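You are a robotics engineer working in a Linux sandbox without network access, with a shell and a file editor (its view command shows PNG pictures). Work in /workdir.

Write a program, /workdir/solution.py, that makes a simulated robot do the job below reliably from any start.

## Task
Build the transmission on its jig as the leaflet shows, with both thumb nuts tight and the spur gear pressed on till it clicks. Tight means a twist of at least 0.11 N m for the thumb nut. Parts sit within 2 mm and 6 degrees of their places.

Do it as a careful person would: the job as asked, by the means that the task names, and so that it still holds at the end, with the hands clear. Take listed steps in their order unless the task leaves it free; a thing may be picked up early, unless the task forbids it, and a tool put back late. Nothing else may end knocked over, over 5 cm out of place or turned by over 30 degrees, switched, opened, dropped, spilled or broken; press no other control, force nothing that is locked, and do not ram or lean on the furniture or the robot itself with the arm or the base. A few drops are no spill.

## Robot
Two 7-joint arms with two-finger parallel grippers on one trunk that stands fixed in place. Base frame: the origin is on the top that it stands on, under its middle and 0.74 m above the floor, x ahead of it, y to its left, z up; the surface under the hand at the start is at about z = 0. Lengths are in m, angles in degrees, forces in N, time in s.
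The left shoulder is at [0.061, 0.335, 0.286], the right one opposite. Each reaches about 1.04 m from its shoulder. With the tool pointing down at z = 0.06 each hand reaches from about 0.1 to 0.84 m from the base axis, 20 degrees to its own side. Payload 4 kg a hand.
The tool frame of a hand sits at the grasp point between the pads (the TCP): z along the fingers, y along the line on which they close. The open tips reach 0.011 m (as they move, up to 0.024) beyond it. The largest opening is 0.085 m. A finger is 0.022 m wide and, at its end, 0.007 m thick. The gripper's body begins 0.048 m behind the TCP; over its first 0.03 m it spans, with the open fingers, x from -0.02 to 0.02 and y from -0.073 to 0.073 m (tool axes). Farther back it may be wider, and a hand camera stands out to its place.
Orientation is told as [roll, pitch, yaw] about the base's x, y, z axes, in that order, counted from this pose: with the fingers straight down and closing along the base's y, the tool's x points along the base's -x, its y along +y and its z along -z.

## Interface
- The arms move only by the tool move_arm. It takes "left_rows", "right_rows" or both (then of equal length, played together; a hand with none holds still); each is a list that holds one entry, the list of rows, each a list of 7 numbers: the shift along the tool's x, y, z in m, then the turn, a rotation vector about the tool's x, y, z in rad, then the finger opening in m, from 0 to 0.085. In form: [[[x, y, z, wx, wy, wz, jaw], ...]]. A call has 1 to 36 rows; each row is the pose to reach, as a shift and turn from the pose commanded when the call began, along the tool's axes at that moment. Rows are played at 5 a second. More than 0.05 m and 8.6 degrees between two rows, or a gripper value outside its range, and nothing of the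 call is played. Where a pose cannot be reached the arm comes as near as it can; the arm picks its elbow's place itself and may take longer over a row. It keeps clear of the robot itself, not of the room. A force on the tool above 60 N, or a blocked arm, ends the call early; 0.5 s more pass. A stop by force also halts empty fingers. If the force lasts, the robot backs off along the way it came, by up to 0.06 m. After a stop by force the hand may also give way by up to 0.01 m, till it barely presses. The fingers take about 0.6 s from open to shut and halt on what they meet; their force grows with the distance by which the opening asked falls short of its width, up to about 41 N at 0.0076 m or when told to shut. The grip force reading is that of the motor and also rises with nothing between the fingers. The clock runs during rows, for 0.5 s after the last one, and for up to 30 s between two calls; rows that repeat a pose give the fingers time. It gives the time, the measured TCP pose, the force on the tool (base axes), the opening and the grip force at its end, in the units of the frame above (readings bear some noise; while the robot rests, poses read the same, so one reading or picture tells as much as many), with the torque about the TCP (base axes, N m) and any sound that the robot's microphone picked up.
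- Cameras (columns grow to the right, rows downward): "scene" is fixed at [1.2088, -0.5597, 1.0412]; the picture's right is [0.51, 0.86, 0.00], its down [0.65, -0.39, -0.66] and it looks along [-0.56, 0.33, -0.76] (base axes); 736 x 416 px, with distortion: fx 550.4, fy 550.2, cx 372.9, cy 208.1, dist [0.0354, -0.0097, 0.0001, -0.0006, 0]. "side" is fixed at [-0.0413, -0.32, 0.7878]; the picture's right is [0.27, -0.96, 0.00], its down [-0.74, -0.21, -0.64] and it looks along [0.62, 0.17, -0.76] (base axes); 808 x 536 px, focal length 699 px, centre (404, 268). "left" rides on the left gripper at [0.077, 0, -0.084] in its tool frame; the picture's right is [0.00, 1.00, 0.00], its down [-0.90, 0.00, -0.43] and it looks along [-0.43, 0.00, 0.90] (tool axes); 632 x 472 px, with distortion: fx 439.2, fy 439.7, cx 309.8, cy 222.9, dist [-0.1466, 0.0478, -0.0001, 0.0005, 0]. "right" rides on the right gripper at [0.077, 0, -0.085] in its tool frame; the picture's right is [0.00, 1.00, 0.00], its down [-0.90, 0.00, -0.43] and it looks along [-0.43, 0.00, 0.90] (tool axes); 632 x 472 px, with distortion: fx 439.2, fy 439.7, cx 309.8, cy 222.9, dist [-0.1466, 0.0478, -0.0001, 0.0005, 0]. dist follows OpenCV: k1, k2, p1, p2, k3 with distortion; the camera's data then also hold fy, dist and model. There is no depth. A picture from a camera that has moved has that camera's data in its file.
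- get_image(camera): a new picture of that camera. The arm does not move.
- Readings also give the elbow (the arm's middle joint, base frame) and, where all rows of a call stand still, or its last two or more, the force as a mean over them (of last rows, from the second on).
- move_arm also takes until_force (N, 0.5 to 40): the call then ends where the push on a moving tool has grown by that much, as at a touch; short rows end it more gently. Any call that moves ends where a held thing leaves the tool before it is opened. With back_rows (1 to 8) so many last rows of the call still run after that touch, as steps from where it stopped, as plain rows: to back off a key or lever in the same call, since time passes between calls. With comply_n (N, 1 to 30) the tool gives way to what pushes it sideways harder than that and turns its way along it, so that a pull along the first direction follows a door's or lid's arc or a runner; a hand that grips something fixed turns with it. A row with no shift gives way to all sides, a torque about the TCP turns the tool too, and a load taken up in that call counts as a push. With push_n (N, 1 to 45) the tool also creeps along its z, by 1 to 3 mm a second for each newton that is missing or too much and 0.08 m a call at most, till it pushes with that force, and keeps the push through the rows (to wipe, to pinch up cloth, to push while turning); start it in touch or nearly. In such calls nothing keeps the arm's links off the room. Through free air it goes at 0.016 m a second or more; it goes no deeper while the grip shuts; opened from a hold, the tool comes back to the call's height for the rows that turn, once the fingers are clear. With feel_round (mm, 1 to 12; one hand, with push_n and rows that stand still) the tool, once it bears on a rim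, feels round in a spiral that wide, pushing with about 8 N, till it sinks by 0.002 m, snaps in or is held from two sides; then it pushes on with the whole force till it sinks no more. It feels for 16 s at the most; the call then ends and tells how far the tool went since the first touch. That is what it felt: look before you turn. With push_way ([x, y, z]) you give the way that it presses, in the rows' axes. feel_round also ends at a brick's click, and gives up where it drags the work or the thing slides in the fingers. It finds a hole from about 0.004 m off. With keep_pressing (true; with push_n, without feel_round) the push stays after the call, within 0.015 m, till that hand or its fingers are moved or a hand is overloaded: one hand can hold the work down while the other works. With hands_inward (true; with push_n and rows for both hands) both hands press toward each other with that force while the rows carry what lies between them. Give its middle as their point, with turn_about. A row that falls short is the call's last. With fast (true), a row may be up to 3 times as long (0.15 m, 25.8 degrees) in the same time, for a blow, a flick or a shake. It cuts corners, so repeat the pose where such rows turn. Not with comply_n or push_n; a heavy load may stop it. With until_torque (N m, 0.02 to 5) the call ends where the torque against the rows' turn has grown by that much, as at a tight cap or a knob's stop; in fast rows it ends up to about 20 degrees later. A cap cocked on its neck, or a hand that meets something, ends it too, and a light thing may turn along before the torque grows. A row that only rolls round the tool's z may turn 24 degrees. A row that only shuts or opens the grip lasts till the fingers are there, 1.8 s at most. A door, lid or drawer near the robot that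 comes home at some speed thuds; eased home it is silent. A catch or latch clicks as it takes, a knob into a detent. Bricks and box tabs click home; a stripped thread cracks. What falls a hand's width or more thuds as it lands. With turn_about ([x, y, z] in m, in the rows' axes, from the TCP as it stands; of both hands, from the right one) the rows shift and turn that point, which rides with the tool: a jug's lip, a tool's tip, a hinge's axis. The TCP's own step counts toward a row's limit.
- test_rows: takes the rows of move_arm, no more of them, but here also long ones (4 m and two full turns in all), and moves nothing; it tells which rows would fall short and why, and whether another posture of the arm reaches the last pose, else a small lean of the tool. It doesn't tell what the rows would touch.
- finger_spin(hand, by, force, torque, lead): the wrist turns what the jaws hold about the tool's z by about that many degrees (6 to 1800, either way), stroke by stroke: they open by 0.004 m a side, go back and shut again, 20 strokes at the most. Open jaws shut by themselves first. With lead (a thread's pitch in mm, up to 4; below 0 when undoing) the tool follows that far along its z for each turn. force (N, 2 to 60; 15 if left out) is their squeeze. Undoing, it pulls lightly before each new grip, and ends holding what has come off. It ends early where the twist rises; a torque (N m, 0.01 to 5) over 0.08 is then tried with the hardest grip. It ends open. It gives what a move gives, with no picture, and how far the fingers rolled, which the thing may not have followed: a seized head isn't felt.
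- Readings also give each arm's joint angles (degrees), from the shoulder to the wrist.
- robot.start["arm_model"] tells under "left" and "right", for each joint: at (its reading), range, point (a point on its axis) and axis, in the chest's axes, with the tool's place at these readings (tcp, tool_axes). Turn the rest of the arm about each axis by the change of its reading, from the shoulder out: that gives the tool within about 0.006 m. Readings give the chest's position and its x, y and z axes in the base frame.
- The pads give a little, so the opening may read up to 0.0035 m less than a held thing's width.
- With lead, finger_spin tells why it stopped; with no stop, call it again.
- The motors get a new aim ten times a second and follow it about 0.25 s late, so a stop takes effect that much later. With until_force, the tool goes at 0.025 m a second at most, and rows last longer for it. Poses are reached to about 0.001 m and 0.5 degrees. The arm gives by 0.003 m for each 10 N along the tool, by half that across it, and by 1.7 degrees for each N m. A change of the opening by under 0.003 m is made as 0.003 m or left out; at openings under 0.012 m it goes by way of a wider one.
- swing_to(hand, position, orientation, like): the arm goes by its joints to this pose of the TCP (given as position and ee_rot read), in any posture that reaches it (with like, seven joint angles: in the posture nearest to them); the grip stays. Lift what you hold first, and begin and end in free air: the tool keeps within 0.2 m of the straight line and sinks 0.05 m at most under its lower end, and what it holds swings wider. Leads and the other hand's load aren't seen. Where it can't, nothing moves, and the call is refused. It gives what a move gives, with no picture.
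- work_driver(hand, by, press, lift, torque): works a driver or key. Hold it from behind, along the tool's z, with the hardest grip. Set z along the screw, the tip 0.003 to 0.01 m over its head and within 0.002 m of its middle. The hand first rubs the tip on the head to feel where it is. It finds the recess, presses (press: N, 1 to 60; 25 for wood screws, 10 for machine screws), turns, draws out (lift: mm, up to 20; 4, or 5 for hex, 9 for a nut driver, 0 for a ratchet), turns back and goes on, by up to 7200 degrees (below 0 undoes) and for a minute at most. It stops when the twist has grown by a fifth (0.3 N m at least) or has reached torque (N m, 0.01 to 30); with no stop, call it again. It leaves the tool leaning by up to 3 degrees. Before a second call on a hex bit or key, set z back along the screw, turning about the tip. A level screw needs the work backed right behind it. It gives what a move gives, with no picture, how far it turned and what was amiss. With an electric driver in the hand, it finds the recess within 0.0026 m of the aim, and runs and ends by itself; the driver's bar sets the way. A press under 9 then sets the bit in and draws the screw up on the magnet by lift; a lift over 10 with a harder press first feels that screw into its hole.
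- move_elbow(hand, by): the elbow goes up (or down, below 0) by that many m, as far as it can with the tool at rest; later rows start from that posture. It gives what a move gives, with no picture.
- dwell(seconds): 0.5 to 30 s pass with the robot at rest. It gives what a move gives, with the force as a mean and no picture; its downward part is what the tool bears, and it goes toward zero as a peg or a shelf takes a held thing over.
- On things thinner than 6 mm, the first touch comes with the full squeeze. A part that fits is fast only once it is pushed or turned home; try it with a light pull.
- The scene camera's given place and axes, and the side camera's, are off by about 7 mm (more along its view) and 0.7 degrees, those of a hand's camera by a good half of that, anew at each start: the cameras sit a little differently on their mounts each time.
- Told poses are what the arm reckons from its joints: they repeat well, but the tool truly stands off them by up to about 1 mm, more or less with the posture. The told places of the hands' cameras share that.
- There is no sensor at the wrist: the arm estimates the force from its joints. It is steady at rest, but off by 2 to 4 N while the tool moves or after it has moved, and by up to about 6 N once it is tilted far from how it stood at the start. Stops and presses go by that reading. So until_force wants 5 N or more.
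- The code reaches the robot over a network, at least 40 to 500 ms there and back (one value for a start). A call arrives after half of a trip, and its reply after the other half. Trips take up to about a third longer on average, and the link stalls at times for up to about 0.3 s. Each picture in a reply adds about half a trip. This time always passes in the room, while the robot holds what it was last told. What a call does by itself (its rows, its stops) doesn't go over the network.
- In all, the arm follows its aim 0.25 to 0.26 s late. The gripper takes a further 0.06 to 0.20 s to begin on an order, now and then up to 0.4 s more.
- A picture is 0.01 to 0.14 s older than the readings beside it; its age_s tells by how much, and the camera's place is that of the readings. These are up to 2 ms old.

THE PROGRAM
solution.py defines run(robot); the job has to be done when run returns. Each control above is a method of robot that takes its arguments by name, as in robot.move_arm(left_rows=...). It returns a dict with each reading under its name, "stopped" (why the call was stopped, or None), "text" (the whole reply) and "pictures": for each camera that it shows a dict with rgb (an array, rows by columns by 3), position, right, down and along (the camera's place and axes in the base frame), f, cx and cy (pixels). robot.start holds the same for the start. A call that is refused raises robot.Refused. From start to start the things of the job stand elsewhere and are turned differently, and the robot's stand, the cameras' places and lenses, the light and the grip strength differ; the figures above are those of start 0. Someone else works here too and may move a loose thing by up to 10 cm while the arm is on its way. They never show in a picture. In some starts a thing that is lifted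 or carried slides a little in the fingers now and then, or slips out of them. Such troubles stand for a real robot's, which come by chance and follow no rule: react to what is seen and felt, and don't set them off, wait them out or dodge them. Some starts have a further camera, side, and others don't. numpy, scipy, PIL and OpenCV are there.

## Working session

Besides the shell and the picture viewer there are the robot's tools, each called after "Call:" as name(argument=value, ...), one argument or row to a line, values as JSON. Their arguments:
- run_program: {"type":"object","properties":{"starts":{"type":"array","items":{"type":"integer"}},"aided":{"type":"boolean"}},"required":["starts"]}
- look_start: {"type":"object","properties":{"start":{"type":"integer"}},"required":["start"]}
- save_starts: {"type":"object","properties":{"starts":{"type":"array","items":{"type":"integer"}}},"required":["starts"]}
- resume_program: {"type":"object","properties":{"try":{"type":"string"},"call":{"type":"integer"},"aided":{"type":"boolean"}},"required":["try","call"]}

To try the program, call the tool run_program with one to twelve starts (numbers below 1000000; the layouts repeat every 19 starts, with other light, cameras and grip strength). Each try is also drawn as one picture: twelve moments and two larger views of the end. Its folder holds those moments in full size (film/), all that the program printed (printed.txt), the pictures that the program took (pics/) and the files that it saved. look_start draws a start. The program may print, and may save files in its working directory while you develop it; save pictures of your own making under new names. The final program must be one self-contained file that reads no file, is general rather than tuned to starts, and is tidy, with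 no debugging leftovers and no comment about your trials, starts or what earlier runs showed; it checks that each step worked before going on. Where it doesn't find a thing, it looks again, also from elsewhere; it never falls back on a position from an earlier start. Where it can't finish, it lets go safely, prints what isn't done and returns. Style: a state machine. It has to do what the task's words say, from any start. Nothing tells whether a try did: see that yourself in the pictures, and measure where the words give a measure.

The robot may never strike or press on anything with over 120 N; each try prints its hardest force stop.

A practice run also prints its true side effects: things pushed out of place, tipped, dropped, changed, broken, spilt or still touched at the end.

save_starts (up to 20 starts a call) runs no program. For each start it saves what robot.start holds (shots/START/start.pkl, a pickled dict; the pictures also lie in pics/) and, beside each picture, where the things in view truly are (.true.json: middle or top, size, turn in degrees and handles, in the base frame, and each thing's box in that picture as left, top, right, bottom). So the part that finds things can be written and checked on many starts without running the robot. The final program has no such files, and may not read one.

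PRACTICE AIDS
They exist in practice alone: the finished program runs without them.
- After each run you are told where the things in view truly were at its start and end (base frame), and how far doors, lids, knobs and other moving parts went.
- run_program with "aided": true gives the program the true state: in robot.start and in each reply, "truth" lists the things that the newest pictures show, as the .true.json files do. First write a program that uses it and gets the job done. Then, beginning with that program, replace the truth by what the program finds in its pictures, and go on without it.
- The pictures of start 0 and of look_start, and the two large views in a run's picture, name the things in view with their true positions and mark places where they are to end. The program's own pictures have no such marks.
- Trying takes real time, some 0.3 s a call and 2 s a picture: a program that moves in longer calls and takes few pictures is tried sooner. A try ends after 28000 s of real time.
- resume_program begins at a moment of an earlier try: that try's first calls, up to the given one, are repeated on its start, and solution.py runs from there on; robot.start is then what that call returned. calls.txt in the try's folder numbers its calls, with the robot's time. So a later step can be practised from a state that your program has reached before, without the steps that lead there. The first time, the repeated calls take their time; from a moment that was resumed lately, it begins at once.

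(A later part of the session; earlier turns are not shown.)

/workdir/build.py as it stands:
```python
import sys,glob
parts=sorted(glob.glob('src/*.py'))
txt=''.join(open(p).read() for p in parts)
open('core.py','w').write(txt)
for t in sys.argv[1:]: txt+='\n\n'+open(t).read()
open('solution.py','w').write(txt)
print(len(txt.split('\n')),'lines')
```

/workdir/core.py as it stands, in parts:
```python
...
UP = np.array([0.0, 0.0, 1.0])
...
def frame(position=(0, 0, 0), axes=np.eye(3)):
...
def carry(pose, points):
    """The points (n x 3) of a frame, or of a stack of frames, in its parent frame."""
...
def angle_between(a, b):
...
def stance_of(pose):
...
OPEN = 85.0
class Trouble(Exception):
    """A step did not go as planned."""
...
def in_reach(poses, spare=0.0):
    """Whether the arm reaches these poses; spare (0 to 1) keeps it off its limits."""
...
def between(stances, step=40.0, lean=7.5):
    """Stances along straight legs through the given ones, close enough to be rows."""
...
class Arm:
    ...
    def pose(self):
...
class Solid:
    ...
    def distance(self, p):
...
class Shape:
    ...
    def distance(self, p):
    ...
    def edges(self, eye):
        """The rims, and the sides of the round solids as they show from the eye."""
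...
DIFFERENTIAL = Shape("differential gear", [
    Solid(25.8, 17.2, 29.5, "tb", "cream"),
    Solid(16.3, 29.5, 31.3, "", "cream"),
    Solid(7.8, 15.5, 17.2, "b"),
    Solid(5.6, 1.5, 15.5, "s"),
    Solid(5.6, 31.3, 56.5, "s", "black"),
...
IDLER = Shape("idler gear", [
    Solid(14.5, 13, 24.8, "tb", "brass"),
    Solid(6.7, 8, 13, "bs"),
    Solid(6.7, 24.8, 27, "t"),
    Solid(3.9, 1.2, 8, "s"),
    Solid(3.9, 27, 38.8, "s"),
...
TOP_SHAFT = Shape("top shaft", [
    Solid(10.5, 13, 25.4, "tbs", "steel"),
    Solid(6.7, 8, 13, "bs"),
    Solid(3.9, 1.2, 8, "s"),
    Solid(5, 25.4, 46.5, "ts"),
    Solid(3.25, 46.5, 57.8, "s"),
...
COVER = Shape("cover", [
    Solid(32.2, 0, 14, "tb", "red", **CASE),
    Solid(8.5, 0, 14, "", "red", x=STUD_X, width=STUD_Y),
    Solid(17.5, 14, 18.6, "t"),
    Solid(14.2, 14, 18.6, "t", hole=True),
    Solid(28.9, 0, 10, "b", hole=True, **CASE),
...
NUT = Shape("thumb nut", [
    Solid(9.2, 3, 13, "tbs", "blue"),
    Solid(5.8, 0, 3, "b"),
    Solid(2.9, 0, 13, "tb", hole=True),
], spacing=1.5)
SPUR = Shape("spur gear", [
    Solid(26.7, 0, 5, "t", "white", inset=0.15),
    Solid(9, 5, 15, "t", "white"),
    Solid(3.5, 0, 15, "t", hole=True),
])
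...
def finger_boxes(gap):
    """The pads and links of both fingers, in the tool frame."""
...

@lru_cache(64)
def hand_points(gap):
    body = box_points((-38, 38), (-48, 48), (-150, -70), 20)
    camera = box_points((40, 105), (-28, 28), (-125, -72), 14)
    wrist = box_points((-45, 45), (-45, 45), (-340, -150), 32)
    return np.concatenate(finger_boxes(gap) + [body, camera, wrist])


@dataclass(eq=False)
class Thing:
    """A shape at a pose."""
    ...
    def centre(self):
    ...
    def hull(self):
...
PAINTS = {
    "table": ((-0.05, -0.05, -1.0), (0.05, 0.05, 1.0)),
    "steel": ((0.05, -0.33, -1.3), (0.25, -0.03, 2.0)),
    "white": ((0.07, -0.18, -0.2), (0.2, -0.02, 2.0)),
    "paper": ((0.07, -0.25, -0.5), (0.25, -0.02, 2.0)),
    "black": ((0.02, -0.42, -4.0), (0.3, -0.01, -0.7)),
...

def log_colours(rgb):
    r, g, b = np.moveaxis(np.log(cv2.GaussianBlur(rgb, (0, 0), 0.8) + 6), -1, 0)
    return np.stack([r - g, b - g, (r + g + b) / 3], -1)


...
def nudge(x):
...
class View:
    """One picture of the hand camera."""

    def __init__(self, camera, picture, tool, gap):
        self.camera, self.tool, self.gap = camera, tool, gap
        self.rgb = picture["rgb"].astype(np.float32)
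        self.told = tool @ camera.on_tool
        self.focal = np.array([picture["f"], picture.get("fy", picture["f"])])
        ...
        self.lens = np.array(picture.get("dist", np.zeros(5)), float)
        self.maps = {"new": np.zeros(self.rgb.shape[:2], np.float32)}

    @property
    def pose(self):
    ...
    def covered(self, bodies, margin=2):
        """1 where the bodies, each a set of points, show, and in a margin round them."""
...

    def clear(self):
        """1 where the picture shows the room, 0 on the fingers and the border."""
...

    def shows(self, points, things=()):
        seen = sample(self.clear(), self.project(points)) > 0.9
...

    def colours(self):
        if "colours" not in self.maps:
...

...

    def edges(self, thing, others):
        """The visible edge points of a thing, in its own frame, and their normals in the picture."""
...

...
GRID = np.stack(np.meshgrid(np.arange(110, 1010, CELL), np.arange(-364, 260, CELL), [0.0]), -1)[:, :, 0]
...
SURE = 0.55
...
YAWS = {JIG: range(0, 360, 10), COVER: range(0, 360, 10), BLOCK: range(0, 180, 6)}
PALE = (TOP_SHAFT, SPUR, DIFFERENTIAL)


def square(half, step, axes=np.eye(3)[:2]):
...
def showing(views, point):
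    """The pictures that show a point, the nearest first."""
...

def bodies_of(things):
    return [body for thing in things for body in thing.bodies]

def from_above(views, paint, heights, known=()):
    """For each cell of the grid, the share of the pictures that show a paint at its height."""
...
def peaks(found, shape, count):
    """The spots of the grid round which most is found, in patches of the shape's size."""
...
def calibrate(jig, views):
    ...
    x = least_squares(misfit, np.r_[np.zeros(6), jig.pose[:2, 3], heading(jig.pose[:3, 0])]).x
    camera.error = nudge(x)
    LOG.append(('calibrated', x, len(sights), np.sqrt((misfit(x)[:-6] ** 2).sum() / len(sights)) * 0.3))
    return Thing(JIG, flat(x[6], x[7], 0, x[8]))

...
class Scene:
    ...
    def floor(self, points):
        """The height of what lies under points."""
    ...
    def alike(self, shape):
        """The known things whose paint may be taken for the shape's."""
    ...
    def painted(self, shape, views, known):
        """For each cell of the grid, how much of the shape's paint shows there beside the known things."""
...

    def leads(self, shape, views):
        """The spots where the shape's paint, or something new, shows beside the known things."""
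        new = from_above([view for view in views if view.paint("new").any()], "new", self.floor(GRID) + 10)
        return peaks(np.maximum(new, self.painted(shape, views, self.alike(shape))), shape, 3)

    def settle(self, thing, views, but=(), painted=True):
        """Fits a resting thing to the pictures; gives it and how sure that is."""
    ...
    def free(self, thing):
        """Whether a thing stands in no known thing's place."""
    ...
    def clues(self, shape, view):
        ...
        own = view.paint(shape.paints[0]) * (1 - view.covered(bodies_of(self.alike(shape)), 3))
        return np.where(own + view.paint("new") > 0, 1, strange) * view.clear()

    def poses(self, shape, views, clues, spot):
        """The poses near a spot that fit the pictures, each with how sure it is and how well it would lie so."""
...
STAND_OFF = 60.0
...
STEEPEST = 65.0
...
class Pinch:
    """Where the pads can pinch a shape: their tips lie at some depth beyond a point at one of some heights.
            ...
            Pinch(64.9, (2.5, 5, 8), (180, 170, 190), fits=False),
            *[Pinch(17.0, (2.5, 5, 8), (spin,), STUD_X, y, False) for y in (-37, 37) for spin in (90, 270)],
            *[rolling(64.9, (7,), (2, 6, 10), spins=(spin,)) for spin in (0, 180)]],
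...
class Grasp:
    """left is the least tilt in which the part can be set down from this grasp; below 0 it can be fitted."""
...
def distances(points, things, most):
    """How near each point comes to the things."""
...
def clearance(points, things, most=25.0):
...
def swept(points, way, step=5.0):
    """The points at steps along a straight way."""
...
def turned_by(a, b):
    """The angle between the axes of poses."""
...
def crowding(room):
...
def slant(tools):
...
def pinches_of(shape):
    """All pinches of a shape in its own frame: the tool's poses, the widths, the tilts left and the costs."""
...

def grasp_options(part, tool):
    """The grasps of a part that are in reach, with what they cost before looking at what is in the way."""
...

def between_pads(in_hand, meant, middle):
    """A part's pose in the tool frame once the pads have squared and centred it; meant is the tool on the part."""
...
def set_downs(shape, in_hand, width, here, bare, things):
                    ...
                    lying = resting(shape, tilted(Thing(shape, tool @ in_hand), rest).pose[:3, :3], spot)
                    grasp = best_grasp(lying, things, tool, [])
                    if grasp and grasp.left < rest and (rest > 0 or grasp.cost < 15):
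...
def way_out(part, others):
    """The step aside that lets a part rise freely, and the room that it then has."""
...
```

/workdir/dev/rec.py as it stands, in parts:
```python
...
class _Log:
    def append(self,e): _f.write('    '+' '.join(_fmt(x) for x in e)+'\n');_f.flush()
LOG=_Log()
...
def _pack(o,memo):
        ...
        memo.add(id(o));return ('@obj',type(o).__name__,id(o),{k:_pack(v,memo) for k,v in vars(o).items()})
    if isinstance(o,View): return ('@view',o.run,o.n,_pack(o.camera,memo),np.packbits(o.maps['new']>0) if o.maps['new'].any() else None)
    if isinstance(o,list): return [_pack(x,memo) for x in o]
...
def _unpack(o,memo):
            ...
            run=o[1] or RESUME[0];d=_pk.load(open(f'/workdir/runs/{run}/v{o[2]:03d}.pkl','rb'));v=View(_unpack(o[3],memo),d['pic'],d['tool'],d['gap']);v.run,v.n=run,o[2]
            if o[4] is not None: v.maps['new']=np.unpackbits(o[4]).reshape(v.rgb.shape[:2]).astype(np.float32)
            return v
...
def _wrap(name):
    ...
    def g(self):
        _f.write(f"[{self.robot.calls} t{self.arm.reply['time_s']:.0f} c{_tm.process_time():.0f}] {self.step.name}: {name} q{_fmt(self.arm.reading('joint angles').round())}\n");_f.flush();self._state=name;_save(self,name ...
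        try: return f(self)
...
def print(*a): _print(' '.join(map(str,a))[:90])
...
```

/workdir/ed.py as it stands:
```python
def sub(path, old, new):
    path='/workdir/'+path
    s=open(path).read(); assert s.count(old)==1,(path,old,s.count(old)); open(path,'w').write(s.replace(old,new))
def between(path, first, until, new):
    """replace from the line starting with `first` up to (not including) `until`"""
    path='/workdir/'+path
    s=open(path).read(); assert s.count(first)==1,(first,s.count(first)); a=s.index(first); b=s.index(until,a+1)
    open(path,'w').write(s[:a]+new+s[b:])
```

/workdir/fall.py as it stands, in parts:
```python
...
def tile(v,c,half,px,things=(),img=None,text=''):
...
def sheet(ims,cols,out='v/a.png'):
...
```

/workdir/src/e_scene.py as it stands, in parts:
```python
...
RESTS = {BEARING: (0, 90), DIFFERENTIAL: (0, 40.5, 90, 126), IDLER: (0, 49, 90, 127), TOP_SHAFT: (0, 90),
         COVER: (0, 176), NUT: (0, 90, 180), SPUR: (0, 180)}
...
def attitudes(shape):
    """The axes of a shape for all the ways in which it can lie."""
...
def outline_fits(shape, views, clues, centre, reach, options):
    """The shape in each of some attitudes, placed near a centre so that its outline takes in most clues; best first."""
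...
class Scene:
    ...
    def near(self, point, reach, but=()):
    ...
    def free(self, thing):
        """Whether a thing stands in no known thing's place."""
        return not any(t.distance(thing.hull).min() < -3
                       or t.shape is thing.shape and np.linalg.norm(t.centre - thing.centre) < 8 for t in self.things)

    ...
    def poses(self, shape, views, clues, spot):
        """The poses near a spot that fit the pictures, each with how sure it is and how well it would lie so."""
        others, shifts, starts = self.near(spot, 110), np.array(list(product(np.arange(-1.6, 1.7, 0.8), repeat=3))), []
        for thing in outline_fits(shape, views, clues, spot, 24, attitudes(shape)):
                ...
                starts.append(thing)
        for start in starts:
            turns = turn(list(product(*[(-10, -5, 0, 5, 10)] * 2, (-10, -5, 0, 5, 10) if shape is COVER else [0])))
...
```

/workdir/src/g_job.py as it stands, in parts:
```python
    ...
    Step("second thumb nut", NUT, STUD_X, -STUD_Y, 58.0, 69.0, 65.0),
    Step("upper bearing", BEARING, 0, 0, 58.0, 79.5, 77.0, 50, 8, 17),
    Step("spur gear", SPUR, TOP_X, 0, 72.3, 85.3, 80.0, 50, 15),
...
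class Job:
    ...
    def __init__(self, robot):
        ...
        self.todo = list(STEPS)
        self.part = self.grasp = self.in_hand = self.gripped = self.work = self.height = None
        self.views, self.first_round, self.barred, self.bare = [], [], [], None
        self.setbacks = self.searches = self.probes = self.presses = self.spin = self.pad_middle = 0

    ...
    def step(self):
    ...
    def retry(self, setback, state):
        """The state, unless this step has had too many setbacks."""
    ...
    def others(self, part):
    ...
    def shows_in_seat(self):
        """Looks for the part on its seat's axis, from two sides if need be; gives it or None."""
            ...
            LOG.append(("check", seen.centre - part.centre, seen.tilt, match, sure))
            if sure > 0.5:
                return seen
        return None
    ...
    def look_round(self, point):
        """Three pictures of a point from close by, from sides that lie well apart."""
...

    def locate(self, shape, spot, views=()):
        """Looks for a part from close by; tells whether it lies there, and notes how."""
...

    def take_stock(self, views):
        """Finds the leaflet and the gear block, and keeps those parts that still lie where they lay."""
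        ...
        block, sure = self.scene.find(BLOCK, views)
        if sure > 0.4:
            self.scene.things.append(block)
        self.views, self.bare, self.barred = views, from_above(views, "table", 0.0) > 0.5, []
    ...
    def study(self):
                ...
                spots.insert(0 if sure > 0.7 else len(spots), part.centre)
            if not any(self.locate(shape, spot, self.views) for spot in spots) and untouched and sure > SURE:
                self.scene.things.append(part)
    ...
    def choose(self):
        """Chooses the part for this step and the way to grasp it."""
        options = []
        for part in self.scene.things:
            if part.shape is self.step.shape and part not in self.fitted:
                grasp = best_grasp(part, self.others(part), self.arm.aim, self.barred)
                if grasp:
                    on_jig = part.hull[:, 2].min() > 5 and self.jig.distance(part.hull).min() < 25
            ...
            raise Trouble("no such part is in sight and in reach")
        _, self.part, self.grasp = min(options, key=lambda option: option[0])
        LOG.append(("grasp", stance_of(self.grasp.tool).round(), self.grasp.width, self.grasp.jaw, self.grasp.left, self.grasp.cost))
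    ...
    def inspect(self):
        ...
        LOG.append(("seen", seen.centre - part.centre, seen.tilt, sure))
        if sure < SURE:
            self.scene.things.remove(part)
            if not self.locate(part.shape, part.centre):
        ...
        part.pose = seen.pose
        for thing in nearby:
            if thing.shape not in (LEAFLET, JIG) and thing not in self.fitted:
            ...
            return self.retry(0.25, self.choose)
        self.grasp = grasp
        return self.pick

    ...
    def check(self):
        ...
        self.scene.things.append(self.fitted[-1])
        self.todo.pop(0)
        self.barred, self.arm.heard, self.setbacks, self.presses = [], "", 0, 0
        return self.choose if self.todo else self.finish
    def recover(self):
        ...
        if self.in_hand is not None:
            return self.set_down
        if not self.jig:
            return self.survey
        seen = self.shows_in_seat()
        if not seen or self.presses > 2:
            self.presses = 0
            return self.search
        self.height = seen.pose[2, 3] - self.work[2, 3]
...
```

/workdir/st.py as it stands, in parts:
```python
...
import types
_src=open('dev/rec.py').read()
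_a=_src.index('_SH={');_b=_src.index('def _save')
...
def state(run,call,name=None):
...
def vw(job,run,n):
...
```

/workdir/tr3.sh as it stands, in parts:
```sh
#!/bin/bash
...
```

```bash
cd /workdir && cp -r src /tmp/src_v5 && cat > t_e.py <<'E'
from ed import *
# memory: bounded caches
p='src/d_vision.py'
sub(p,'''def log_colours(rgb):
    r, g, b = np.moveaxis(np.log(cv2.GaussianBlur(rgb, (0, 0), 0.8) + 6), -1, 0)''','''def log_colours(rgb):
    r, g, b = np.moveaxis(np.log(cv2.GaussianBlur(rgb.astype(np.float32), (0, 0), 0.8) + 6), -1, 0)''')
sub(p,'''    """One picture of the hand camera."""''','''    """One picture of the hand camera; news is 1 where it shows something that an earlier one did not."""''')
sub(p,'''        self.rgb = picture["rgb"].astype(np.float32)
''','''        self.rgb, self.news = picture["rgb"], None
''')
sub(p,'''        self.maps = {"new": np.zeros(self.rgb.shape[:2], np.float32)}
''','')
between(p,'    def clear(self):','    def shows(','''    @lru_cache(16)
    def clear(self):
        """1 where the picture shows the room, 0 on the fingers and the border."""
        fingers = self.covered([carry(self.tool, box) for box in finger_boxes(self.gap)])
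        return np.pad(1 - fingers[6:-6, 6:-6], 6)

''')
between(p,'    def colours(self):','    def edges(self, thing','''    @lru_cache(10)
    def colours(self):
        colours = log_colours(self.rgb) - np.r_[self.camera.table_hue, 0].astype(np.float32)
        table = np.linalg.norm(colours[..., :2], axis=-1) < 0.06
        colours[..., 2] -= np.median(colours[..., 2][table if table.any() else ~table])
        return colours

    @lru_cache(24)
    def paint(self, name):
        """1 where the picture has a paint, 0 elsewhere."""
        return self.news if name == "new" else cv2.inRange(self.colours(), *PAINTS[name]).astype(np.float32) / 255

    def compare(self, before, where):
        """Notes where this picture is unlike an earlier one from the same place."""
        then, now, window = before.colours(), self.colours(), np.ones((5, 5))
        apart = np.maximum(now - cv2.dilate(then, window), cv2.erode(then, window) - now)
        self.news = where * (apart > [0.1, 0.1, 0.3]).any(-1)

    @lru_cache(14)
    def grain(self, blur):
        """The direction of the edges at each pixel, as cosine and sine of twice its angle."""
        soft = cv2.GaussianBlur(np.sqrt(self.rgb, dtype=np.float32), (0, 0), blur)
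        gx, gy = (cv2.Sobel(soft, cv2.CV_32F, k, 1 - k) * (blur / 8) for k in (1, 0))
        xx, yy, xy = (gx * gx).sum(-1), (gy * gy).sum(-1), (gx * gy).sum(-1)
        return np.stack([xx - yy, 2 * xy], -1) * (self.clear() / (xx + yy + 0.3 ** 2))[..., None]

''')
p='src/e_scene.py'
sub(p,'''    camera.error = nudge(x)
''','''    camera.error = nudge(x)
    View.clear.cache_clear()
''')
sub(p,'''PALE = (TOP_SHAFT, SPUR, DIFFERENTIAL)
''','''PALE = (TOP_SHAFT, SPUR, DIFFERENTIAL)
VIVID = (COVER, NUT, IDLER)
''')
between(p,'    def leads(self','    def settle(','''    def leads(self, shape, views):
        """The spots where the shape's paint, or something new, shows beside the known things."""
        new = from_above(with_news(views, shape), "new", self.floor(GRID) + 10)
        return peaks(np.maximum(new, self.painted(shape, views, self.alike(shape))), shape, 3)

''')
sub(p,'''def bodies_of(things):''','''def with_news(views, shape):
    """The pictures that tell what is new on the jig; a vivid shape shows better by its paint."""
    return [view for view in views if view.news is not None and shape not in VIVID]


def bodies_of(things):''')
sub(p,'''        return np.where(own + view.paint("new") > 0, 1, strange) * view.clear()''','''        return np.where(own + (0 if view.news is None else view.news) > 0, 1, strange) * view.clear()''')
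p='src/f_plan.py'
sub(p,'Pinch(17.0, (2.5, 5, 8), (spin,)','Pinch(19.5, (2.5, 5, 8), (spin,)')
between(p,'def grasp_options(','def between_pads(','''def grasp_options(part, others, tool, barred, most_turn):
    """The grasps of a part that are in reach and not plainly blocked, the cheapest first."""
    tools, widths, lefts, costs = pinches_of(part.shape)
    tools = part.pose @ tools
    backed, turns = tools @ frame((0, 0, -STAND_OFF)), turned_by(tools, tool)
    costs = (costs + 15 * ~(in_reach(tools, 1) & in_reach(backed, 1)) + 12 * np.abs(tools[:, 2, 1])
             + (slant(tools) / 16) ** 2 + turns / 25)
    usable = in_reach(tools) & in_reach(backed) & (slant(tools) < STEEPEST) & (turns <= most_turn)
    for failed in barred:
        usable &= turned_by(tools, failed) > 14
    options = sorted((costs[k] + extra, k, min(OPEN, widths[k] + spare))
                     for k in np.flatnonzero(usable) for spare, extra in ((16, 0), (8, 5)))
    for first in range(0, len(options), 100):
        batch = options[first:first + 100]
        points = np.array([carry(tools[k], hand_sketch(jaw)) for _, k, jaw in batch])
        for (cost, k, jaw), room in zip(batch, np.minimum(distances(points, others, 2), points[..., 2]).min(1)):
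            if room > 1:
                yield Grasp(tools[k], widths[k], jaw, lefts[k], cost)


def best_grasp(part, others, tool, barred=(), most_turn=180):
    """The cheapest grasp at which the hand touches nothing else, or None."""
    best = None
    for grasp in islice(grasp_options(part, others, tool, barred, most_turn), 1500):
        if best and best.cost <= grasp.cost:
            break
        shut = carry(grasp.tool, hand_points(grasp.width + 2.6))
        coming = swept(carry(grasp.tool, hand_points(grasp.jaw)), -STAND_OFF * grasp.tool[:3, 2], 8)
        room = min(clearance(shut, others, 7), clearance(coming, others, 7))
        grasp.cost += crowding(room)
        if room > 1 and min(shut[:, 2].min(), coming[..., 2].min()) > 1.2 and clearance(coming, [part], 2) > 1.1:
            best = min(best or grasp, grasp, key=lambda g: g.cost)
    return best


''')
sub(p,'best_grasp(lying, things, tool, [])','best_grasp(lying, things, tool)')
p='src/c_shapes.py'
sub(p,'''@dataclass(eq=False)
class Thing:''','''@lru_cache(64)
def hand_sketch(gap):
    """Some of the hand's points, for a quick test."""
    points = hand_points(gap)
    return points[np.unique(np.linspace(0, len(points) - 1, 240).astype(int))]


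@dataclass(eq=False)
class Thing:''')
E
python3 t_e.py && python3 build.py && python3 - <<'E'
from core import *
print(len(hand_points(30)),[len(b) for b in finger_boxes(30)],len(hand_sketch(30)))
E
```

```text
1733 lines
984 [186, 186, 66, 66, 80, 80] 240
```

```bash
cd /workdir && cat > t_e.py <<'E'
from ed import *
p='src/g_job.py'
sub(p,'''self.gripped = self.work = self.height = None''','''self.gripped = self.work = self.height = self.confirmed = None''')
between(p,'    def locate(self','    def take_stock(','''    def locate(self, shape, spot):
        """Looks for a part from close by; notes and gives it if it lies there."""
        spot = spot * [1, 1, 0] + (self.scene.floor(spot) + 15) * UP
        views = self.look_round(spot)
        found = [self.scene.study(shape, views, spot) if len(views) > 1 else (None, 0.0)]
        more = with_news(showing(self.views, spot), shape)
        if more and found[0][1] < 0.8 and self.jig.distance(spot[None])[0] < 25:
            found.append(self.scene.study(shape, views + more, spot))
        thing, sure = max(found, key=lambda result: result[1])
        LOG.append(("located", shape.name, spot, thing and thing.centre, thing and thing.tilt, [f[1] for f in found]))
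        if sure < 0.45:
            return None
        self.scene.things.append(thing)
        return thing

''')
sub(p,'self.locate(shape, spot, self.views)','self.locate(shape, spot)')
between(p,'        options = []\n        for part in self.scene.things:','        _, self.part, self.grasp = min','''        parts, options = [t for t in self.scene.things if t.shape is self.step.shape and t not in self.fitted], []
        for part in parts:
            grasp = best_grasp(part, self.others(part), self.arm.aim, self.barred)
            if grasp:
                on_jig = part.hull[:, 2].min() > 5 and self.jig.distance(part.hull).min() < 25
                options.append((grasp.cost + crowding(way_out(part, self.others(part))[1]) - 500 * on_jig, part, grasp))
        if not options:
            self.scene.things = [thing for thing in self.scene.things if thing not in parts]
            raise Trouble("no way to grasp the part" if parts else "the part is not in sight")
''')
between(p,'        if sure < SURE:\n            self.scene.things.remove(part)','        for thing in nearby:','''        if sure > SURE:
            part.pose = seen.pose
        elif part is not self.confirmed:
            self.scene.things.remove(part)
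            self.confirmed = self.locate(part.shape, part.centre)
            if not self.confirmed:
                raise Trouble("the part is not where it was")
            return self.retry(0.5, self.choose)
''')
between(p,'        grasp = best_grasp(part, self.others(part), self.arm.aim, self.barred)\n        if not grasp or turned_by','        self.grasp = grasp\n','''        grasp = best_grasp(part, self.others(part), self.arm.aim, self.barred, 8)
        if not grasp or grasp.cost > self.grasp.cost + 10 or np.linalg.norm((grasp.stand_off - self.arm.aim)[:3, 3]) > 12:
            return self.retry(0.25, self.choose)
''')
sub(p,'            if sure > 0.5:\n                return seen','            if sure > 0.4:\n                return seen')
sub(p,'''        self.todo.pop(0)
        self.barred, self.arm.heard, self.setbacks, self.presses = [], "", 0, 0''','''        self.todo.pop(0)
        self.barred, self.arm.heard, self.height, self.setbacks, self.presses = [], "", None, 0, 0''')
sub(p,'''            return self.set_down
        if not self.jig:''','''            self.height = None
            return self.set_down
        if not self.jig:''')
sub(p,'''        seen = self.shows_in_seat()
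        if not seen or self.presses > 2:
            self.presses = 0
            return self.search''','''        seen = self.height is not None and self.presses < 3 and self.shows_in_seat()
        if not seen:
            self.height, self.presses = None, 0
            return self.search''')
sub(p,'58.0, 79.5, 77.0, 50, 8, 17','58.0, 79.5, 77.0, 53, 8, 17')
p='dev/rec.py'
sub(p,"np.packbits(o.maps['new']>0) if o.maps['new'].any() else None","np.packbits(o.news>0) if o.news is not None else None")
sub(p,"v.maps['new']=np.unpackbits","v.news=np.unpackbits")
sub(p,"c{_tm.process_time():.0f}]","c{_tm.process_time():.0f} m{__import__('resource').getrusage(0).ru_maxrss//1024}]")
E
python3 t_e.py && sed -i 's/s\/ c\[0-9\]\*\\\]\/\]\/;/s\/ c[0-9]*\\( m[0-9]*\\)\\?\\]\/]\/;/' tr3.sh && cat tr3.sh | tail -1 | cut -c1-260; python3 build.py && export OMP_NUM_THREADS=1 && cat > t_a.py <<'E'
from st import *
import time
run='024_start17';job=state(run,684)
ns=views(run,r'^\[684 ');vs=[vw(job,run,n) for n in ns[:3]]
job.scene.things=[t for t in job.scene.things if t.shape is not NUT or t.centre[2]<50]
t,s=job.scene.study(NUT,vs,np.array([542,-76,73.]));print(t.centre,t.tilt,s)
for l in core.LOG: print(l)
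t0=time.time();g=best_grasp(t,job.others(t),job.arm.aim);print(g and (stance_of(g.tool),g.left,g.cost),time.time()-t0)
job=state(run,697);t=[t for t in job.scene.things if t.shape is NUT and t.tilt>100][0]
t0=time.time();g=best_grasp(t,job.others(t),job.arm.aim);print(g and (stance_of(g.tool),g.left,g.cost),time.time()-t0)
run='024_start7';job=state(run,600)
vs=[vw(job,run,n) for n in (100,101,102)];spot=np.array([550,-116,23.4]);t0=time.time()
t,s=job.scene.study(COVER,vs,spot);print(t.centre,t.tilt,s,time.time()-t0)
t0=time.time();g=best_grasp(t,job.others(t),job.arm.aim);print(g and (stance_of(g.tool),g.width,g.left,g.cost),time.time()-t0)
E
python3 t_a.py | cut -c1-200
```

```text
grep -v "^    pose\|^    kept\|^    jig\|^    view\|move_elbow\|^    stock" runs/$1/trace.txt | sed 's/ q\[.*//; s/  */ /g; s/\[ /[/g; s/ \]/]/g; s/ c[0-9]*\( m[0-9]*\)\?\]/]/; s/TROUBLE Trouble/T:/; s/; the commanded.*//; s/ (right hand)//; s/\.\([] ]\)/\1/g'
1741 lines
[544.4 -76.5  64.6] 69.44336260919216 0.6914893617021277
('pose', array([542.5, -74.5,  64.4]), np.float64(83.23734696689937), np.float64(0.5403508771929825), np.float32(0.5368984), np.float64(-0.03400784112390511), np.float64(1.420818250300592))
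('pose', array([542.2, -74.3,  67.1]), np.float64(89.9893676405135), np.float64(0.4983164983164983), np.float32(0.5075394), np.float64(0.04106530727612323), np.float64(1.3687266101499962))
('pose', array([545.1, -77. ,  65.7]), np.float64(111.1995932611344), np.float64(0.5220338983050847), np.float32(0.5442328), -0.0, np.float64(1.4127062585160495))
('pose', array([544.8, -77.1,  67.1]), np.float64(90.01535210025486), np.float64(0.46598639455782315), np.float32(0.53339404), np.float64(0.16743313190951853), np.float64(1.4689851919751828))
('pose', array([543.6, -76.4,  64.4]), np.float64(113.63219762878116), np.float64(0.6879194630872483), np.float32(0.53863806), np.float64(-0.038281603628409336), np.float64(1.6079343261931933))
('pose', array([543.5, -76.3,  67.1]), np.float64(89.98734625319432), np.float64(0.46779661016949153), np.float32(0.52143884), np.float64(0.03353190444428378), np.float64(1.366214890947591))
('pose', array([544.4, -76.5,  64.6]), np.float64(69.44336260919216), np.float64(0.6914893617021277), np.float32(0.5001058), -0.0, np.float64(1.6404779753695555))
('pose', array([544. , -76.5,  67.1]), np.float64(89.98823432142096), np.float64(0.5136054421768708), np.float32(0.5168899), np.float64(0.05458356794780428), np.float64(1.4583619924043185))
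('pose', array([544.8, -75.8,  66.6]), np.float64(128.0946823076531), np.float64(0.5620915032679739), np.float32(0.5237792), np.float64(-0.040499664139603486), np.float64(1.4482827024224598))
('pose', array([544.8, -75.8,  67.1]), np.float64(89.99287754211619), np.float64(0.5578231292517006), np.float32(0.5134482), 0.2, np.float64(1.5434386554469044))
None 1.8676197528839111
None 0.8237731456756592
[ 548.1 -115.    47.3] 118.1127163096645 0.4547053649956025 27.44352412223816
(array([ 574.1, -126.2,   54.8,   61.9,    2.1,    3.8]), np.float64(64.9), np.int64(176), np.float64(193.97153692398052)) 1.345510721206665
```

```bash
cd /workdir && export OMP_NUM_THREADS=1 && cat > t_a.py <<'E'
from st import *
import time
run='024_start7';job=state(run,600)
vs=[vw(job,run,n) for n in (100,101,102)];spot=np.array([550,-116,23.4]);t0=time.time()
clues=[job.scene.clues(COVER,v) for v in vs]
for t,s,l in job.scene.poses(COVER,vs,clues,spot):
    print(t.centre,'%.0f %.2f %.2f'%(t.tilt,s,l),job.scene.free(t),[(o.shape.name,round(o.distance(t.hull).min(),1)) for o in job.scene.things if o.distance(t.hull).min()<0])
run='024_start17';job=state(run,684)
ns=views(run,r'^\[684 ');vs=[vw(job,run,n) for n in ns[:3]]
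c=np.array([543,-75,65.])
sheet([tile(v,c,22,220) for v in vs]+[tile(v,c,22,220,img=((job.scene.clues(NUT,v)+1)*127).astype(np.uint8)) for v in vs],6)
E
python3 t_a.py | cut -c1-200
```

```text
[ 551.7 -119.6   46.5] 65 0.88 -0.19 False [('jig', np.float64(-3.1))]
[ 552.2 -119.6    9.4] 0 0.08 -3.40 True [('jig', np.float64(-1.9))]
[ 551.5 -115.5   44.3] 115 0.62 -0.27 False [('jig', np.float64(-3.9))]
[ 552.3 -115.4   10.5] 176 0.03 -3.06 False [('jig', np.float64(-8.3))]
[ 551.7 -112.1   38. ] 30 0.28 -0.46 False [('jig', np.float64(-2.4)), ('differential gear', np.float64(-5.8)), ('idler gear', np.float64(-3.9))]
[ 551.8 -112.1   17.8] 0 0.29 -1.71 False [('jig', np.float64(-8.5))]
[ 548.1 -115.    47.3] 118 0.45 -0.00 True []
[ 548.8 -114.4   10.6] 176 0.05 -3.37 False [('jig', np.float64(-9.1))]
[ 554.8 -109.3   34.8] 151 0.16 -0.49 False [('jig', np.float64(-4.3)), ('differential gear', np.float64(-6.1)), ('idler gear', np.float64(-4.4))]
[ 555.  -109.8   18.9] 176 0.12 -1.27 False [('jig', np.float64(-4.2)), ('bearing', np.float64(-1.4)), ('idler gear', np.float64(-2.2))]
```

View /workdir/v/a.png

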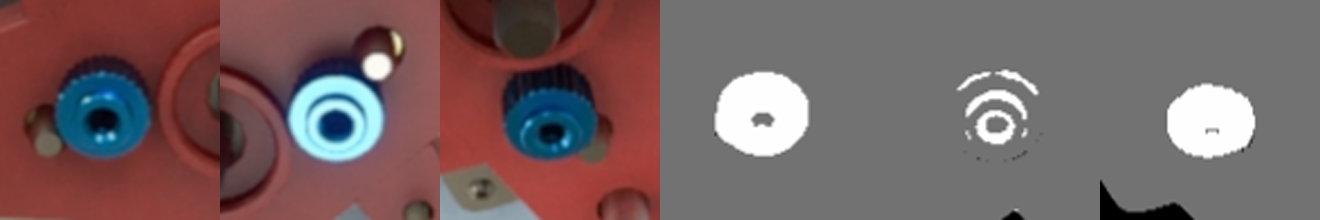

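```bash
cd /workdir && export OMP_NUM_THREADS=1 && cat > t_e.py <<'E'
from ed import *
p='src/e_scene.py'
sub(p,'t.distance(thing.hull).min() < -3\n','t.distance(thing.hull).min() < -4.5\n')
between(p,'        others, shifts, starts = self.near(spot, 110)','        for start in starts:','''        others, shifts = self.near(spot, 110), np.array(list(product(np.arange(-1.6, 1.7, 0.8), repeat=3)))
        starts, alike = [], np.s_[:3, ::2] if shape is COVER else np.s_[:3, 2:3]
        for thing in outline_fits(shape, views, clues, spot, 24, attitudes(shape)):
            untried = [rest for rest in RESTS[shape] if all(abs(start.tilt - rest) > 8 for start in starts)]
            unlike = all(angle_between(thing.pose[alike].T, start.pose[alike].T).max() > 30 for start in starts)
            if len(starts) < 4 and unlike or any(abs(thing.tilt - rest) < 6.1 for rest in untried):
                starts.append(thing)
''')
E
python3 t_e.py && python3 build.py && cat > t_a.py <<'E'
from st import *
import time
run='024_start17';job=state(run,684)
ns=views(run,r'^\[684 ');vs=[vw(job,run,n) for n in ns[:3]]
job.scene.things=[t for t in job.scene.things if t.shape is not NUT or t.centre[2]<50];t0=time.time()
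t,s=job.scene.study(NUT,vs,np.array([542,-76,73.]));print(t.centre,t.tilt,s,time.time()-t0)
t0=time.time();g=best_grasp(t,job.others(t),job.arm.aim);print(g and (stance_of(g.tool),g.left,g.cost),time.time()-t0)
run='024_start7';job=state(run,600)
vs=[vw(job,run,n) for n in (100,101,102)];spot=np.array([550,-116,23.4]);t0=time.time()
t,s=job.scene.study(COVER,vs,spot);print(t.centre,t.tilt,s,time.time()-t0)
t0=time.time();g=best_grasp(t,job.others(t),job.arm.aim);print(g and (stance_of(g.tool),g.width,g.left,g.cost),time.time()-t0)
print(way_out(t,job.others(t)))
E
python3 t_a.py | cut -c1-200; timeout 570 python3 t_study.py > /tmp/study.txt; grep -c . /tmp/study.txt; grep "<<<\|none" /tmp/study.txt | cut -c1-200
```

```text
1743 lines
[544.1 -75.8  64.6] 179.9752351794006 0.7775926800556363 10.632917404174805
(array([533.3, -73. ,  86.1, -11.1, -43.6, -14.3]), np.int64(110), np.float64(163.85269512598055)) 2.238541603088379
[ 551.7 -119.6   46.5] 65.2046952026176 0.8762541806020067 31.9279043674469
(array([ 555.4, -101.3,  102.3,   24.2,    0.7,   91.8]), np.float64(19.5), np.int64(20), np.float64(69.48061605078568)) 1.0979163646697998
(array([ 6.9, -4. ,  0. ]), np.float64(3.655126859480494))
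52
24 thumb t 160 got 180.0 [-0.6  8.2 -3.5] 0.90 f0.98 l0.20 =2.82 | alt 0 0.83 f0.96 l0.14 =2.79 5s   <<<
25 thumb t 160 got 180.0 [-0.6  8.4 -3.5] 0.92 f0.98 l0.20 =2.86 | alt 0 0.79 f0.94 l0.02 =2.60 5s   <<<
```

```bash
cd /workdir && python3 build.py dev/rec.py
rm -rf runs/02[0-3]_*/film runs/02[0-4]_*/pics
```

```text
1830 lines
```

Call:
run_program(
  starts=[100,101,102,103,104,105],
)

```text
start 100: the program ran to its end; ended at 895 s after 486 calls; force stops 0; side effects: none; picture: runs/025_start100/film.png
truly, at the start (base frame, m): differential gear middle [0.173, -0.061, 0.029], turned 76.0 degrees; idler gear middle [0.243, 0.047, 0.02], turned -56.0 degrees; top shaft middle [0.712, 0.03, 0.03], turned -175.0 degrees; large ball bearing middle [0.613, 0.029, 0.004], turned 96.0 degrees; large ball bearing middle [0.589, -0.17, 0.004], turned 29.0 degrees; gear cover middle [0.792, -0.06, 0.01], turned -176.0 degrees; thumb nut middle [0.68, -0.16, 0.007], turned -160.0 degrees; thumb nut middle [0.679, -0.041, 0.007], turned 12.0 degrees; spur gear middle [0.862, 0.044, 0.008], turned 66.0 degrees; leaflet middle [0.533, 0.217, 0.133], turned -5.0 degrees; gear block middle [0.35, -0.025, 0.011], turned 0.0 degrees
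truly, at the end (base frame, m): differential gear middle [0.514, -0.07, 0.05], turned 78.0 degrees; idler gear middle [0.555, -0.07, 0.046], turned -56.0 degrees; top shaft middle [0.58, -0.07, 0.056], turned -170.0 degrees; large ball bearing middle [0.514, -0.07, 0.062], turned 96.0 degrees; large ball bearing middle [0.514, -0.07, 0.033], turned 134.0 degrees; gear cover middle [0.54, -0.07, 0.054], turned 0.0 degrees; thumb nut middle [0.544, -0.032, 0.065], turned -167.0 degrees; thumb nut middle [0.544, -0.108, 0.065], turned -11.0 degrees; spur gear middle [0.58, -0.07, 0.08], turned 50.0 degrees; gear block middle [0.35, -0.025, 0.011], turned 0.0 degrees; leaflet middle [0.533, 0.217, 0.133], turned -5.0 degrees
The transmission is built.

start 101: the program ran to its end; ended at 962 s after 459 calls; force stops 0; side effects: none; picture: runs/025_start101/film.png
truly, at the start (base frame, m): differential gear middle [0.222, -0.018, 0.025], turned 88.0 degrees; idler gear middle [0.417, -0.298, 0.02], turned -49.0 degrees; top shaft middle [0.709, 0.007, 0.03], turned -19.0 degrees; large ball bearing middle [0.299, -0.209, 0.004], turned 111.0 degrees; large ball bearing middle [0.66, -0.05, 0.004], turned 179.0 degrees; gear cover middle [0.746, -0.196, 0.01], turned -13.0 degrees; thumb nut middle [0.444, -0.267, 0.007], turned 116.0 degrees; thumb nut middle [0.563, 0.059, 0.007], turned -124.0 degrees; spur gear middle [0.854, 0.015, 0.008], turned 109.0 degrees; leaflet middle [0.564, 0.236, 0.133], turned 13.0 degrees; gear block middle [0.318, 0.031, 0.011], turned -4.0 degrees
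truly, at the end (base frame, m): differential gear middle [0.514, -0.07, 0.05], turned 70.0 degrees; idler gear middle [0.555, -0.07, 0.046], turned -49.0 degrees; top shaft middle [0.58, -0.07, 0.056], turned -19.0 degrees; large ball bearing middle [0.514, -0.07, 0.062], turned 111.0 degrees; large ball bearing middle [0.514, -0.07, 0.033], turned 58.0 degrees; gear cover middle [0.54, -0.07, 0.054], turned 0.0 degrees; thumb nut middle [0.544, -0.032, 0.065], turned 112.0 degrees; thumb nut middle [0.544, -0.108, 0.065], turned -138.0 degrees; spur gear middle [0.58, -0.07, 0.08], turned 108.0 degrees; leaflet middle [0.564, 0.236, 0.133], turned 13.0 degrees; gear block middle [0.318, 0.031, 0.011], turned -4.0 degrees
The transmission is built.

start 102: the program ran to its end; ended at 848 s after 437 calls; force stops 0; side effects: none; picture: runs/025_start102/film.png
truly, at the start (base frame, m): differential gear middle [0.307, -0.197, 0.029], turned 105.0 degrees; idler gear middle [0.379, -0.138, 0.02], turned -45.0 degrees; top shaft middle [0.303, -0.108, 0.03], turned 2.0 degrees; large ball bearing middle [0.628, -0.18, 0.004], turned -125.0 degrees; large ball bearing middle [0.685, -0.054, 0.004], turned -60.0 degrees; gear cover middle [0.762, -0.225, 0.01], turned -10.0 degrees; thumb nut middle [0.467, 0.017, 0.007], turned -97.0 degrees; thumb nut middle [0.4, -0.111, 0.007], turned -163.0 degrees; spur gear middle [0.501, -0.208, 0.008], turned 23.0 degrees; leaflet middle [0.59, 0.192, 0.133], turned -2.0 degrees; gear block middle [0.35, -0.025, 0.011], turned 0.0 degrees
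truly, at the end (base frame, m): differential gear middle [0.514, -0.07, 0.05], turned 102.0 degrees; idler gear middle [0.555, -0.07, 0.046], turned -45.0 degrees; top shaft middle [0.58, -0.07, 0.056], turned -7.0 degrees; large ball bearing middle [0.515, -0.07, 0.062], turned -127.0 degrees; large ball bearing middle [0.514, -0.07, 0.033], turned 121.0 degrees; gear cover middle [0.54, -0.07, 0.054], turned 0.0 degrees; thumb nut middle [0.544, -0.108, 0.065], turned -108.0 degrees; thumb nut middle [0.544, -0.032, 0.065], turned -172.0 degrees; spur gear middle [0.58, -0.07, 0.08], turned 22.0 degrees; leaflet middle [0.59, 0.192, 0.133], turned -2.0 degrees; gear block middle [0.35, -0.025, 0.011], turned 0.0 degrees
differential gear: the part has slid in the fingers
The transmission is built.

start 103: the program ran to its end; ended at 1053 s after 514 calls; force stops 1, the hardest at 60 N; side effects: none; picture: runs/025_start103/film.png
truly, at the start (base frame, m): differential gear middle [0.406, -0.167, 0.029], turned -1.0 degrees; idler gear middle [0.288, 0.023, 0.015], turned 57.0 degrees; top shaft middle [0.391, -0.086, 0.03], turned -159.0 degrees; large ball bearing middle [0.393, -0.263, 0.004], turned -173.0 degrees; large ball bearing middle [0.336, -0.216, 0.004], turned -113.0 degrees; gear cover middle [0.567, -0.238, 0.01], turned -174.0 degrees; thumb nut middle [0.4, 0.083, 0.007], turned 151.0 degrees; thumb nut middle [0.485, 0.033, 0.007], turned -147.0 degrees; spur gear middle [0.869, -0.032, 0.008], turned -2.0 degrees; leaflet middle [0.535, 0.226, 0.133], turned -3.0 degrees; gear block middle [0.35, -0.025, 0.011], turned 0.0 degrees
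truly, at the end (base frame, m): differential gear middle [0.515, -0.07, 0.05], turned -4.0 degrees; idler gear middle [0.555, -0.07, 0.046], turned -30.0 degrees; top shaft middle [0.58, -0.07, 0.056], turned -159.0 degrees; large ball bearing middle [0.514, -0.07, 0.033], turned 21.0 degrees; large ball bearing middle [0.515, -0.07, 0.062], turned -112.0 degrees; gear cover middle [0.54, -0.07, 0.054], turned 0.0 degrees; thumb nut middle [0.544, -0.032, 0.065], turned 146.0 degrees; thumb nut middle [0.544, -0.108, 0.065], turned -163.0 degrees; spur gear middle [0.58, -0.07, 0.08], turned -2.0 degrees; gear block middle [0.35, -0.025, 0.011], turned 0.0 degrees; leaflet middle [0.535, 0.226, 0.133], turned -3.0 degrees
upper bearing: not in the fingers, which read 0.0 mm
The transmission is built.

start 104: the program ran to its end; ended at 856 s after 410 calls; force stops 1, the hardest at 60 N; side effects: none; picture: runs/025_start104/film.png
truly, at the start (base frame, m): differential gear middle [0.4, -0.271, 0.029], turned 0.0 degrees; idler gear middle [0.263, -0.157, 0.02], turned -99.0 degrees; top shaft middle [0.516, -0.168, 0.03], turned 109.0 degrees; large ball bearing middle [0.578, -0.189, 0.004], turned -34.0 degrees; large ball bearing middle [0.293, 0.091, 0.004], turned -16.0 degrees; gear cover middle [0.695, -0.179, 0.01], turned 152.0 degrees; thumb nut middle [0.589, 0.0, 0.007], turned 156.0 degrees; thumb nut middle [0.485, -0.151, 0.007], turned 32.0 degrees; spur gear middle [0.869, -0.047, 0.008], turned -180.0 degrees; gear block middle [0.35, -0.025, 0.011], turned 0.0 degrees; leaflet middle [0.646, 0.183, 0.133], turned 3.0 degrees
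truly, at the end (base frame, m): differential gear middle [0.514, -0.07, 0.05], turned 1.0 degrees; idler gear middle [0.555, -0.07, 0.046], turned -98.0 degrees; top shaft middle [0.58, -0.07, 0.056], turned 108.0 degrees; large ball bearing middle [0.514, -0.07, 0.033], turned 71.0 degrees; large ball bearing middle [0.514, -0.069, 0.062], turned -15.0 degrees; gear cover middle [0.54, -0.07, 0.054], turned 0.0 degrees; thumb nut middle [0.544, -0.108, 0.065], turned 53.0 degrees; thumb nut middle [0.544, -0.032, 0.065], turned -33.0 degrees; spur gear middle [0.58, -0.07, 0.08], turned 165.0 degrees; leaflet middle [0.646, 0.183, 0.133], turned 3.0 degrees; gear block middle [0.35, -0.025, 0.011], turned 0.0 degrees
The transmission is built.

start 105: the program ran to its end; ended at 977 s after 476 calls; force stops 0; side effects: none; picture: runs/025_start105/film.png
truly, at the start (base frame, m): differential gear middle [0.496, -0.213, 0.029], turned 36.0 degrees; idler gear middle [0.485, 0.039, 0.02], turned 27.0 degrees; top shaft middle [0.519, -0.139, 0.03], turned -24.0 degrees; large ball bearing middle [0.216, -0.007, 0.004], turned -176.0 degrees; large ball bearing middle [0.348, -0.132, 0.004], turned -77.0 degrees; gear cover middle [0.892, -0.103, 0.01], turned -34.0 degrees; thumb nut middle [0.674, 0.068, 0.007], turned -108.0 degrees; thumb nut middle [0.741, 0.068, 0.007], turned -22.0 degrees; spur gear middle [0.718, -0.071, 0.008], turned -47.0 degrees; leaflet middle [0.59, 0.234, 0.133], turned 0.0 degrees; gear block middle [0.35, -0.025, 0.011], turned 0.0 degrees
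truly, at the end (base frame, m): differential gear middle [0.514, -0.07, 0.05], turned 35.0 degrees; idler gear middle [0.555, -0.07, 0.046], turned 28.0 degrees; top shaft middle [0.58, -0.07, 0.056], turned -35.0 degrees; large ball bearing middle [0.514, -0.07, 0.062], turned -176.0 degrees; large ball bearing middle [0.514, -0.07, 0.033], turned 13.0 degrees; gear cover middle [0.539, -0.07, 0.054], turned 0.0 degrees; thumb nut middle [0.544, -0.032, 0.065], turned -113.0 degrees; thumb nut middle [0.544, -0.108, 0.065], turned -49.0 degrees; spur gear middle [0.58, -0.07, 0.08], turned -47.0 degrees; gear block middle [0.35, -0.025, 0.011], turned 0.0 degrees; leaflet middle [0.59, 0.234, 0.133], turned 0.0 degrees
The transmission is built.
```

```bash
cd /workdir; for s in 100 101 102 103 104 105; do grep '^\[' runs/025_start$s/trace.txt | tail -1 | cut -c1-50; done; grep -B3 -A1 "passed its limit" runs/025_start10[34]/trace.txt | cut -c1-150 | sed 's/runs.025_start//;s/.trace.txt//'; N=8 L=300 ./tr3.sh 025_start102 "differential"; grep -n "upper bearing: choose" runs/025_start100/trace.txt | cut -c1-60
```

```text
[484 t892 c42 m305] spur gear: finish q[ 25.  43. 
[457 t959 c40 m306] spur gear: finish q[ 25.  43. 
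[435 t846 c50 m304] spur gear: finish q[ 27.  42. 
[512 t1050 c61 m306] spur gear: finish q[ 34.  43.
[408 t853 c38 m308] spur gear: finish q[ 27.  43. 
[474 t974 c39 m309] spur gear: finish q[ 26.  43. 
103-    down [ 0.15 -0.03  3.05] [-1.9 -0.1 27.1]
103-    down [-0.15  0.27  2.35] [-2.1 -1.  31.5]
103-    down [-0.35  0.37  2.15] [-3.4 -1.8 35.3]
103:    ! 438 move_arm stopped in row 2 (right hand): the force on the tool passed its limit at 60 N (the readings are from af
103-    pressed -0.05 [-2.9 -1.1  0.2] 
--
104-    down [ 0.34 -0.03  3.62] [-3.1 -3.9 20.2]
104-    down [ 0.14 -0.03  3.42] [-2.5 -3.6 22.5]
104-    down [-0.06 -0.23  3.32] [-2.6 -2.9 25.1]
104:    ! 334 move_arm stopped in row 2 (right hand): the force on the tool passed its limit at 60 N (the readings are from af
104-    pressed 0.02 [ 0.5 -1.5  1.5] 
[101 t146] differential gear: choose | grasp [308 -198 60 0 0 180] 11.10 27.10 -1.00 0.01
[103 t148] differential gear: inspect | seen [-1.45 0.22 -0.04] 0.03 0.67
[105 t149] differential gear: pick
[111 t157] differential gear: bring
[113 t160] differential gear: offer | slid 7.21 | T: the part has slid in the fingers
[116 t162] differential gear: recover
[118 t165] differential gear: set_down | (2) down [0.57 -0.16 3.41] [1.1 -0.6 3.9] | stood [398 -245 61 0 0 180] [0.47 -0.16 3.41] 0.00
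[126 t174] differential gear: choose | grasp [398 -244 60 0 -0 180] 11.10 27.10 -1.00 0.01
276:[365 t766 c39 m299] upper bearing: choose q[ 25.  37.   
```

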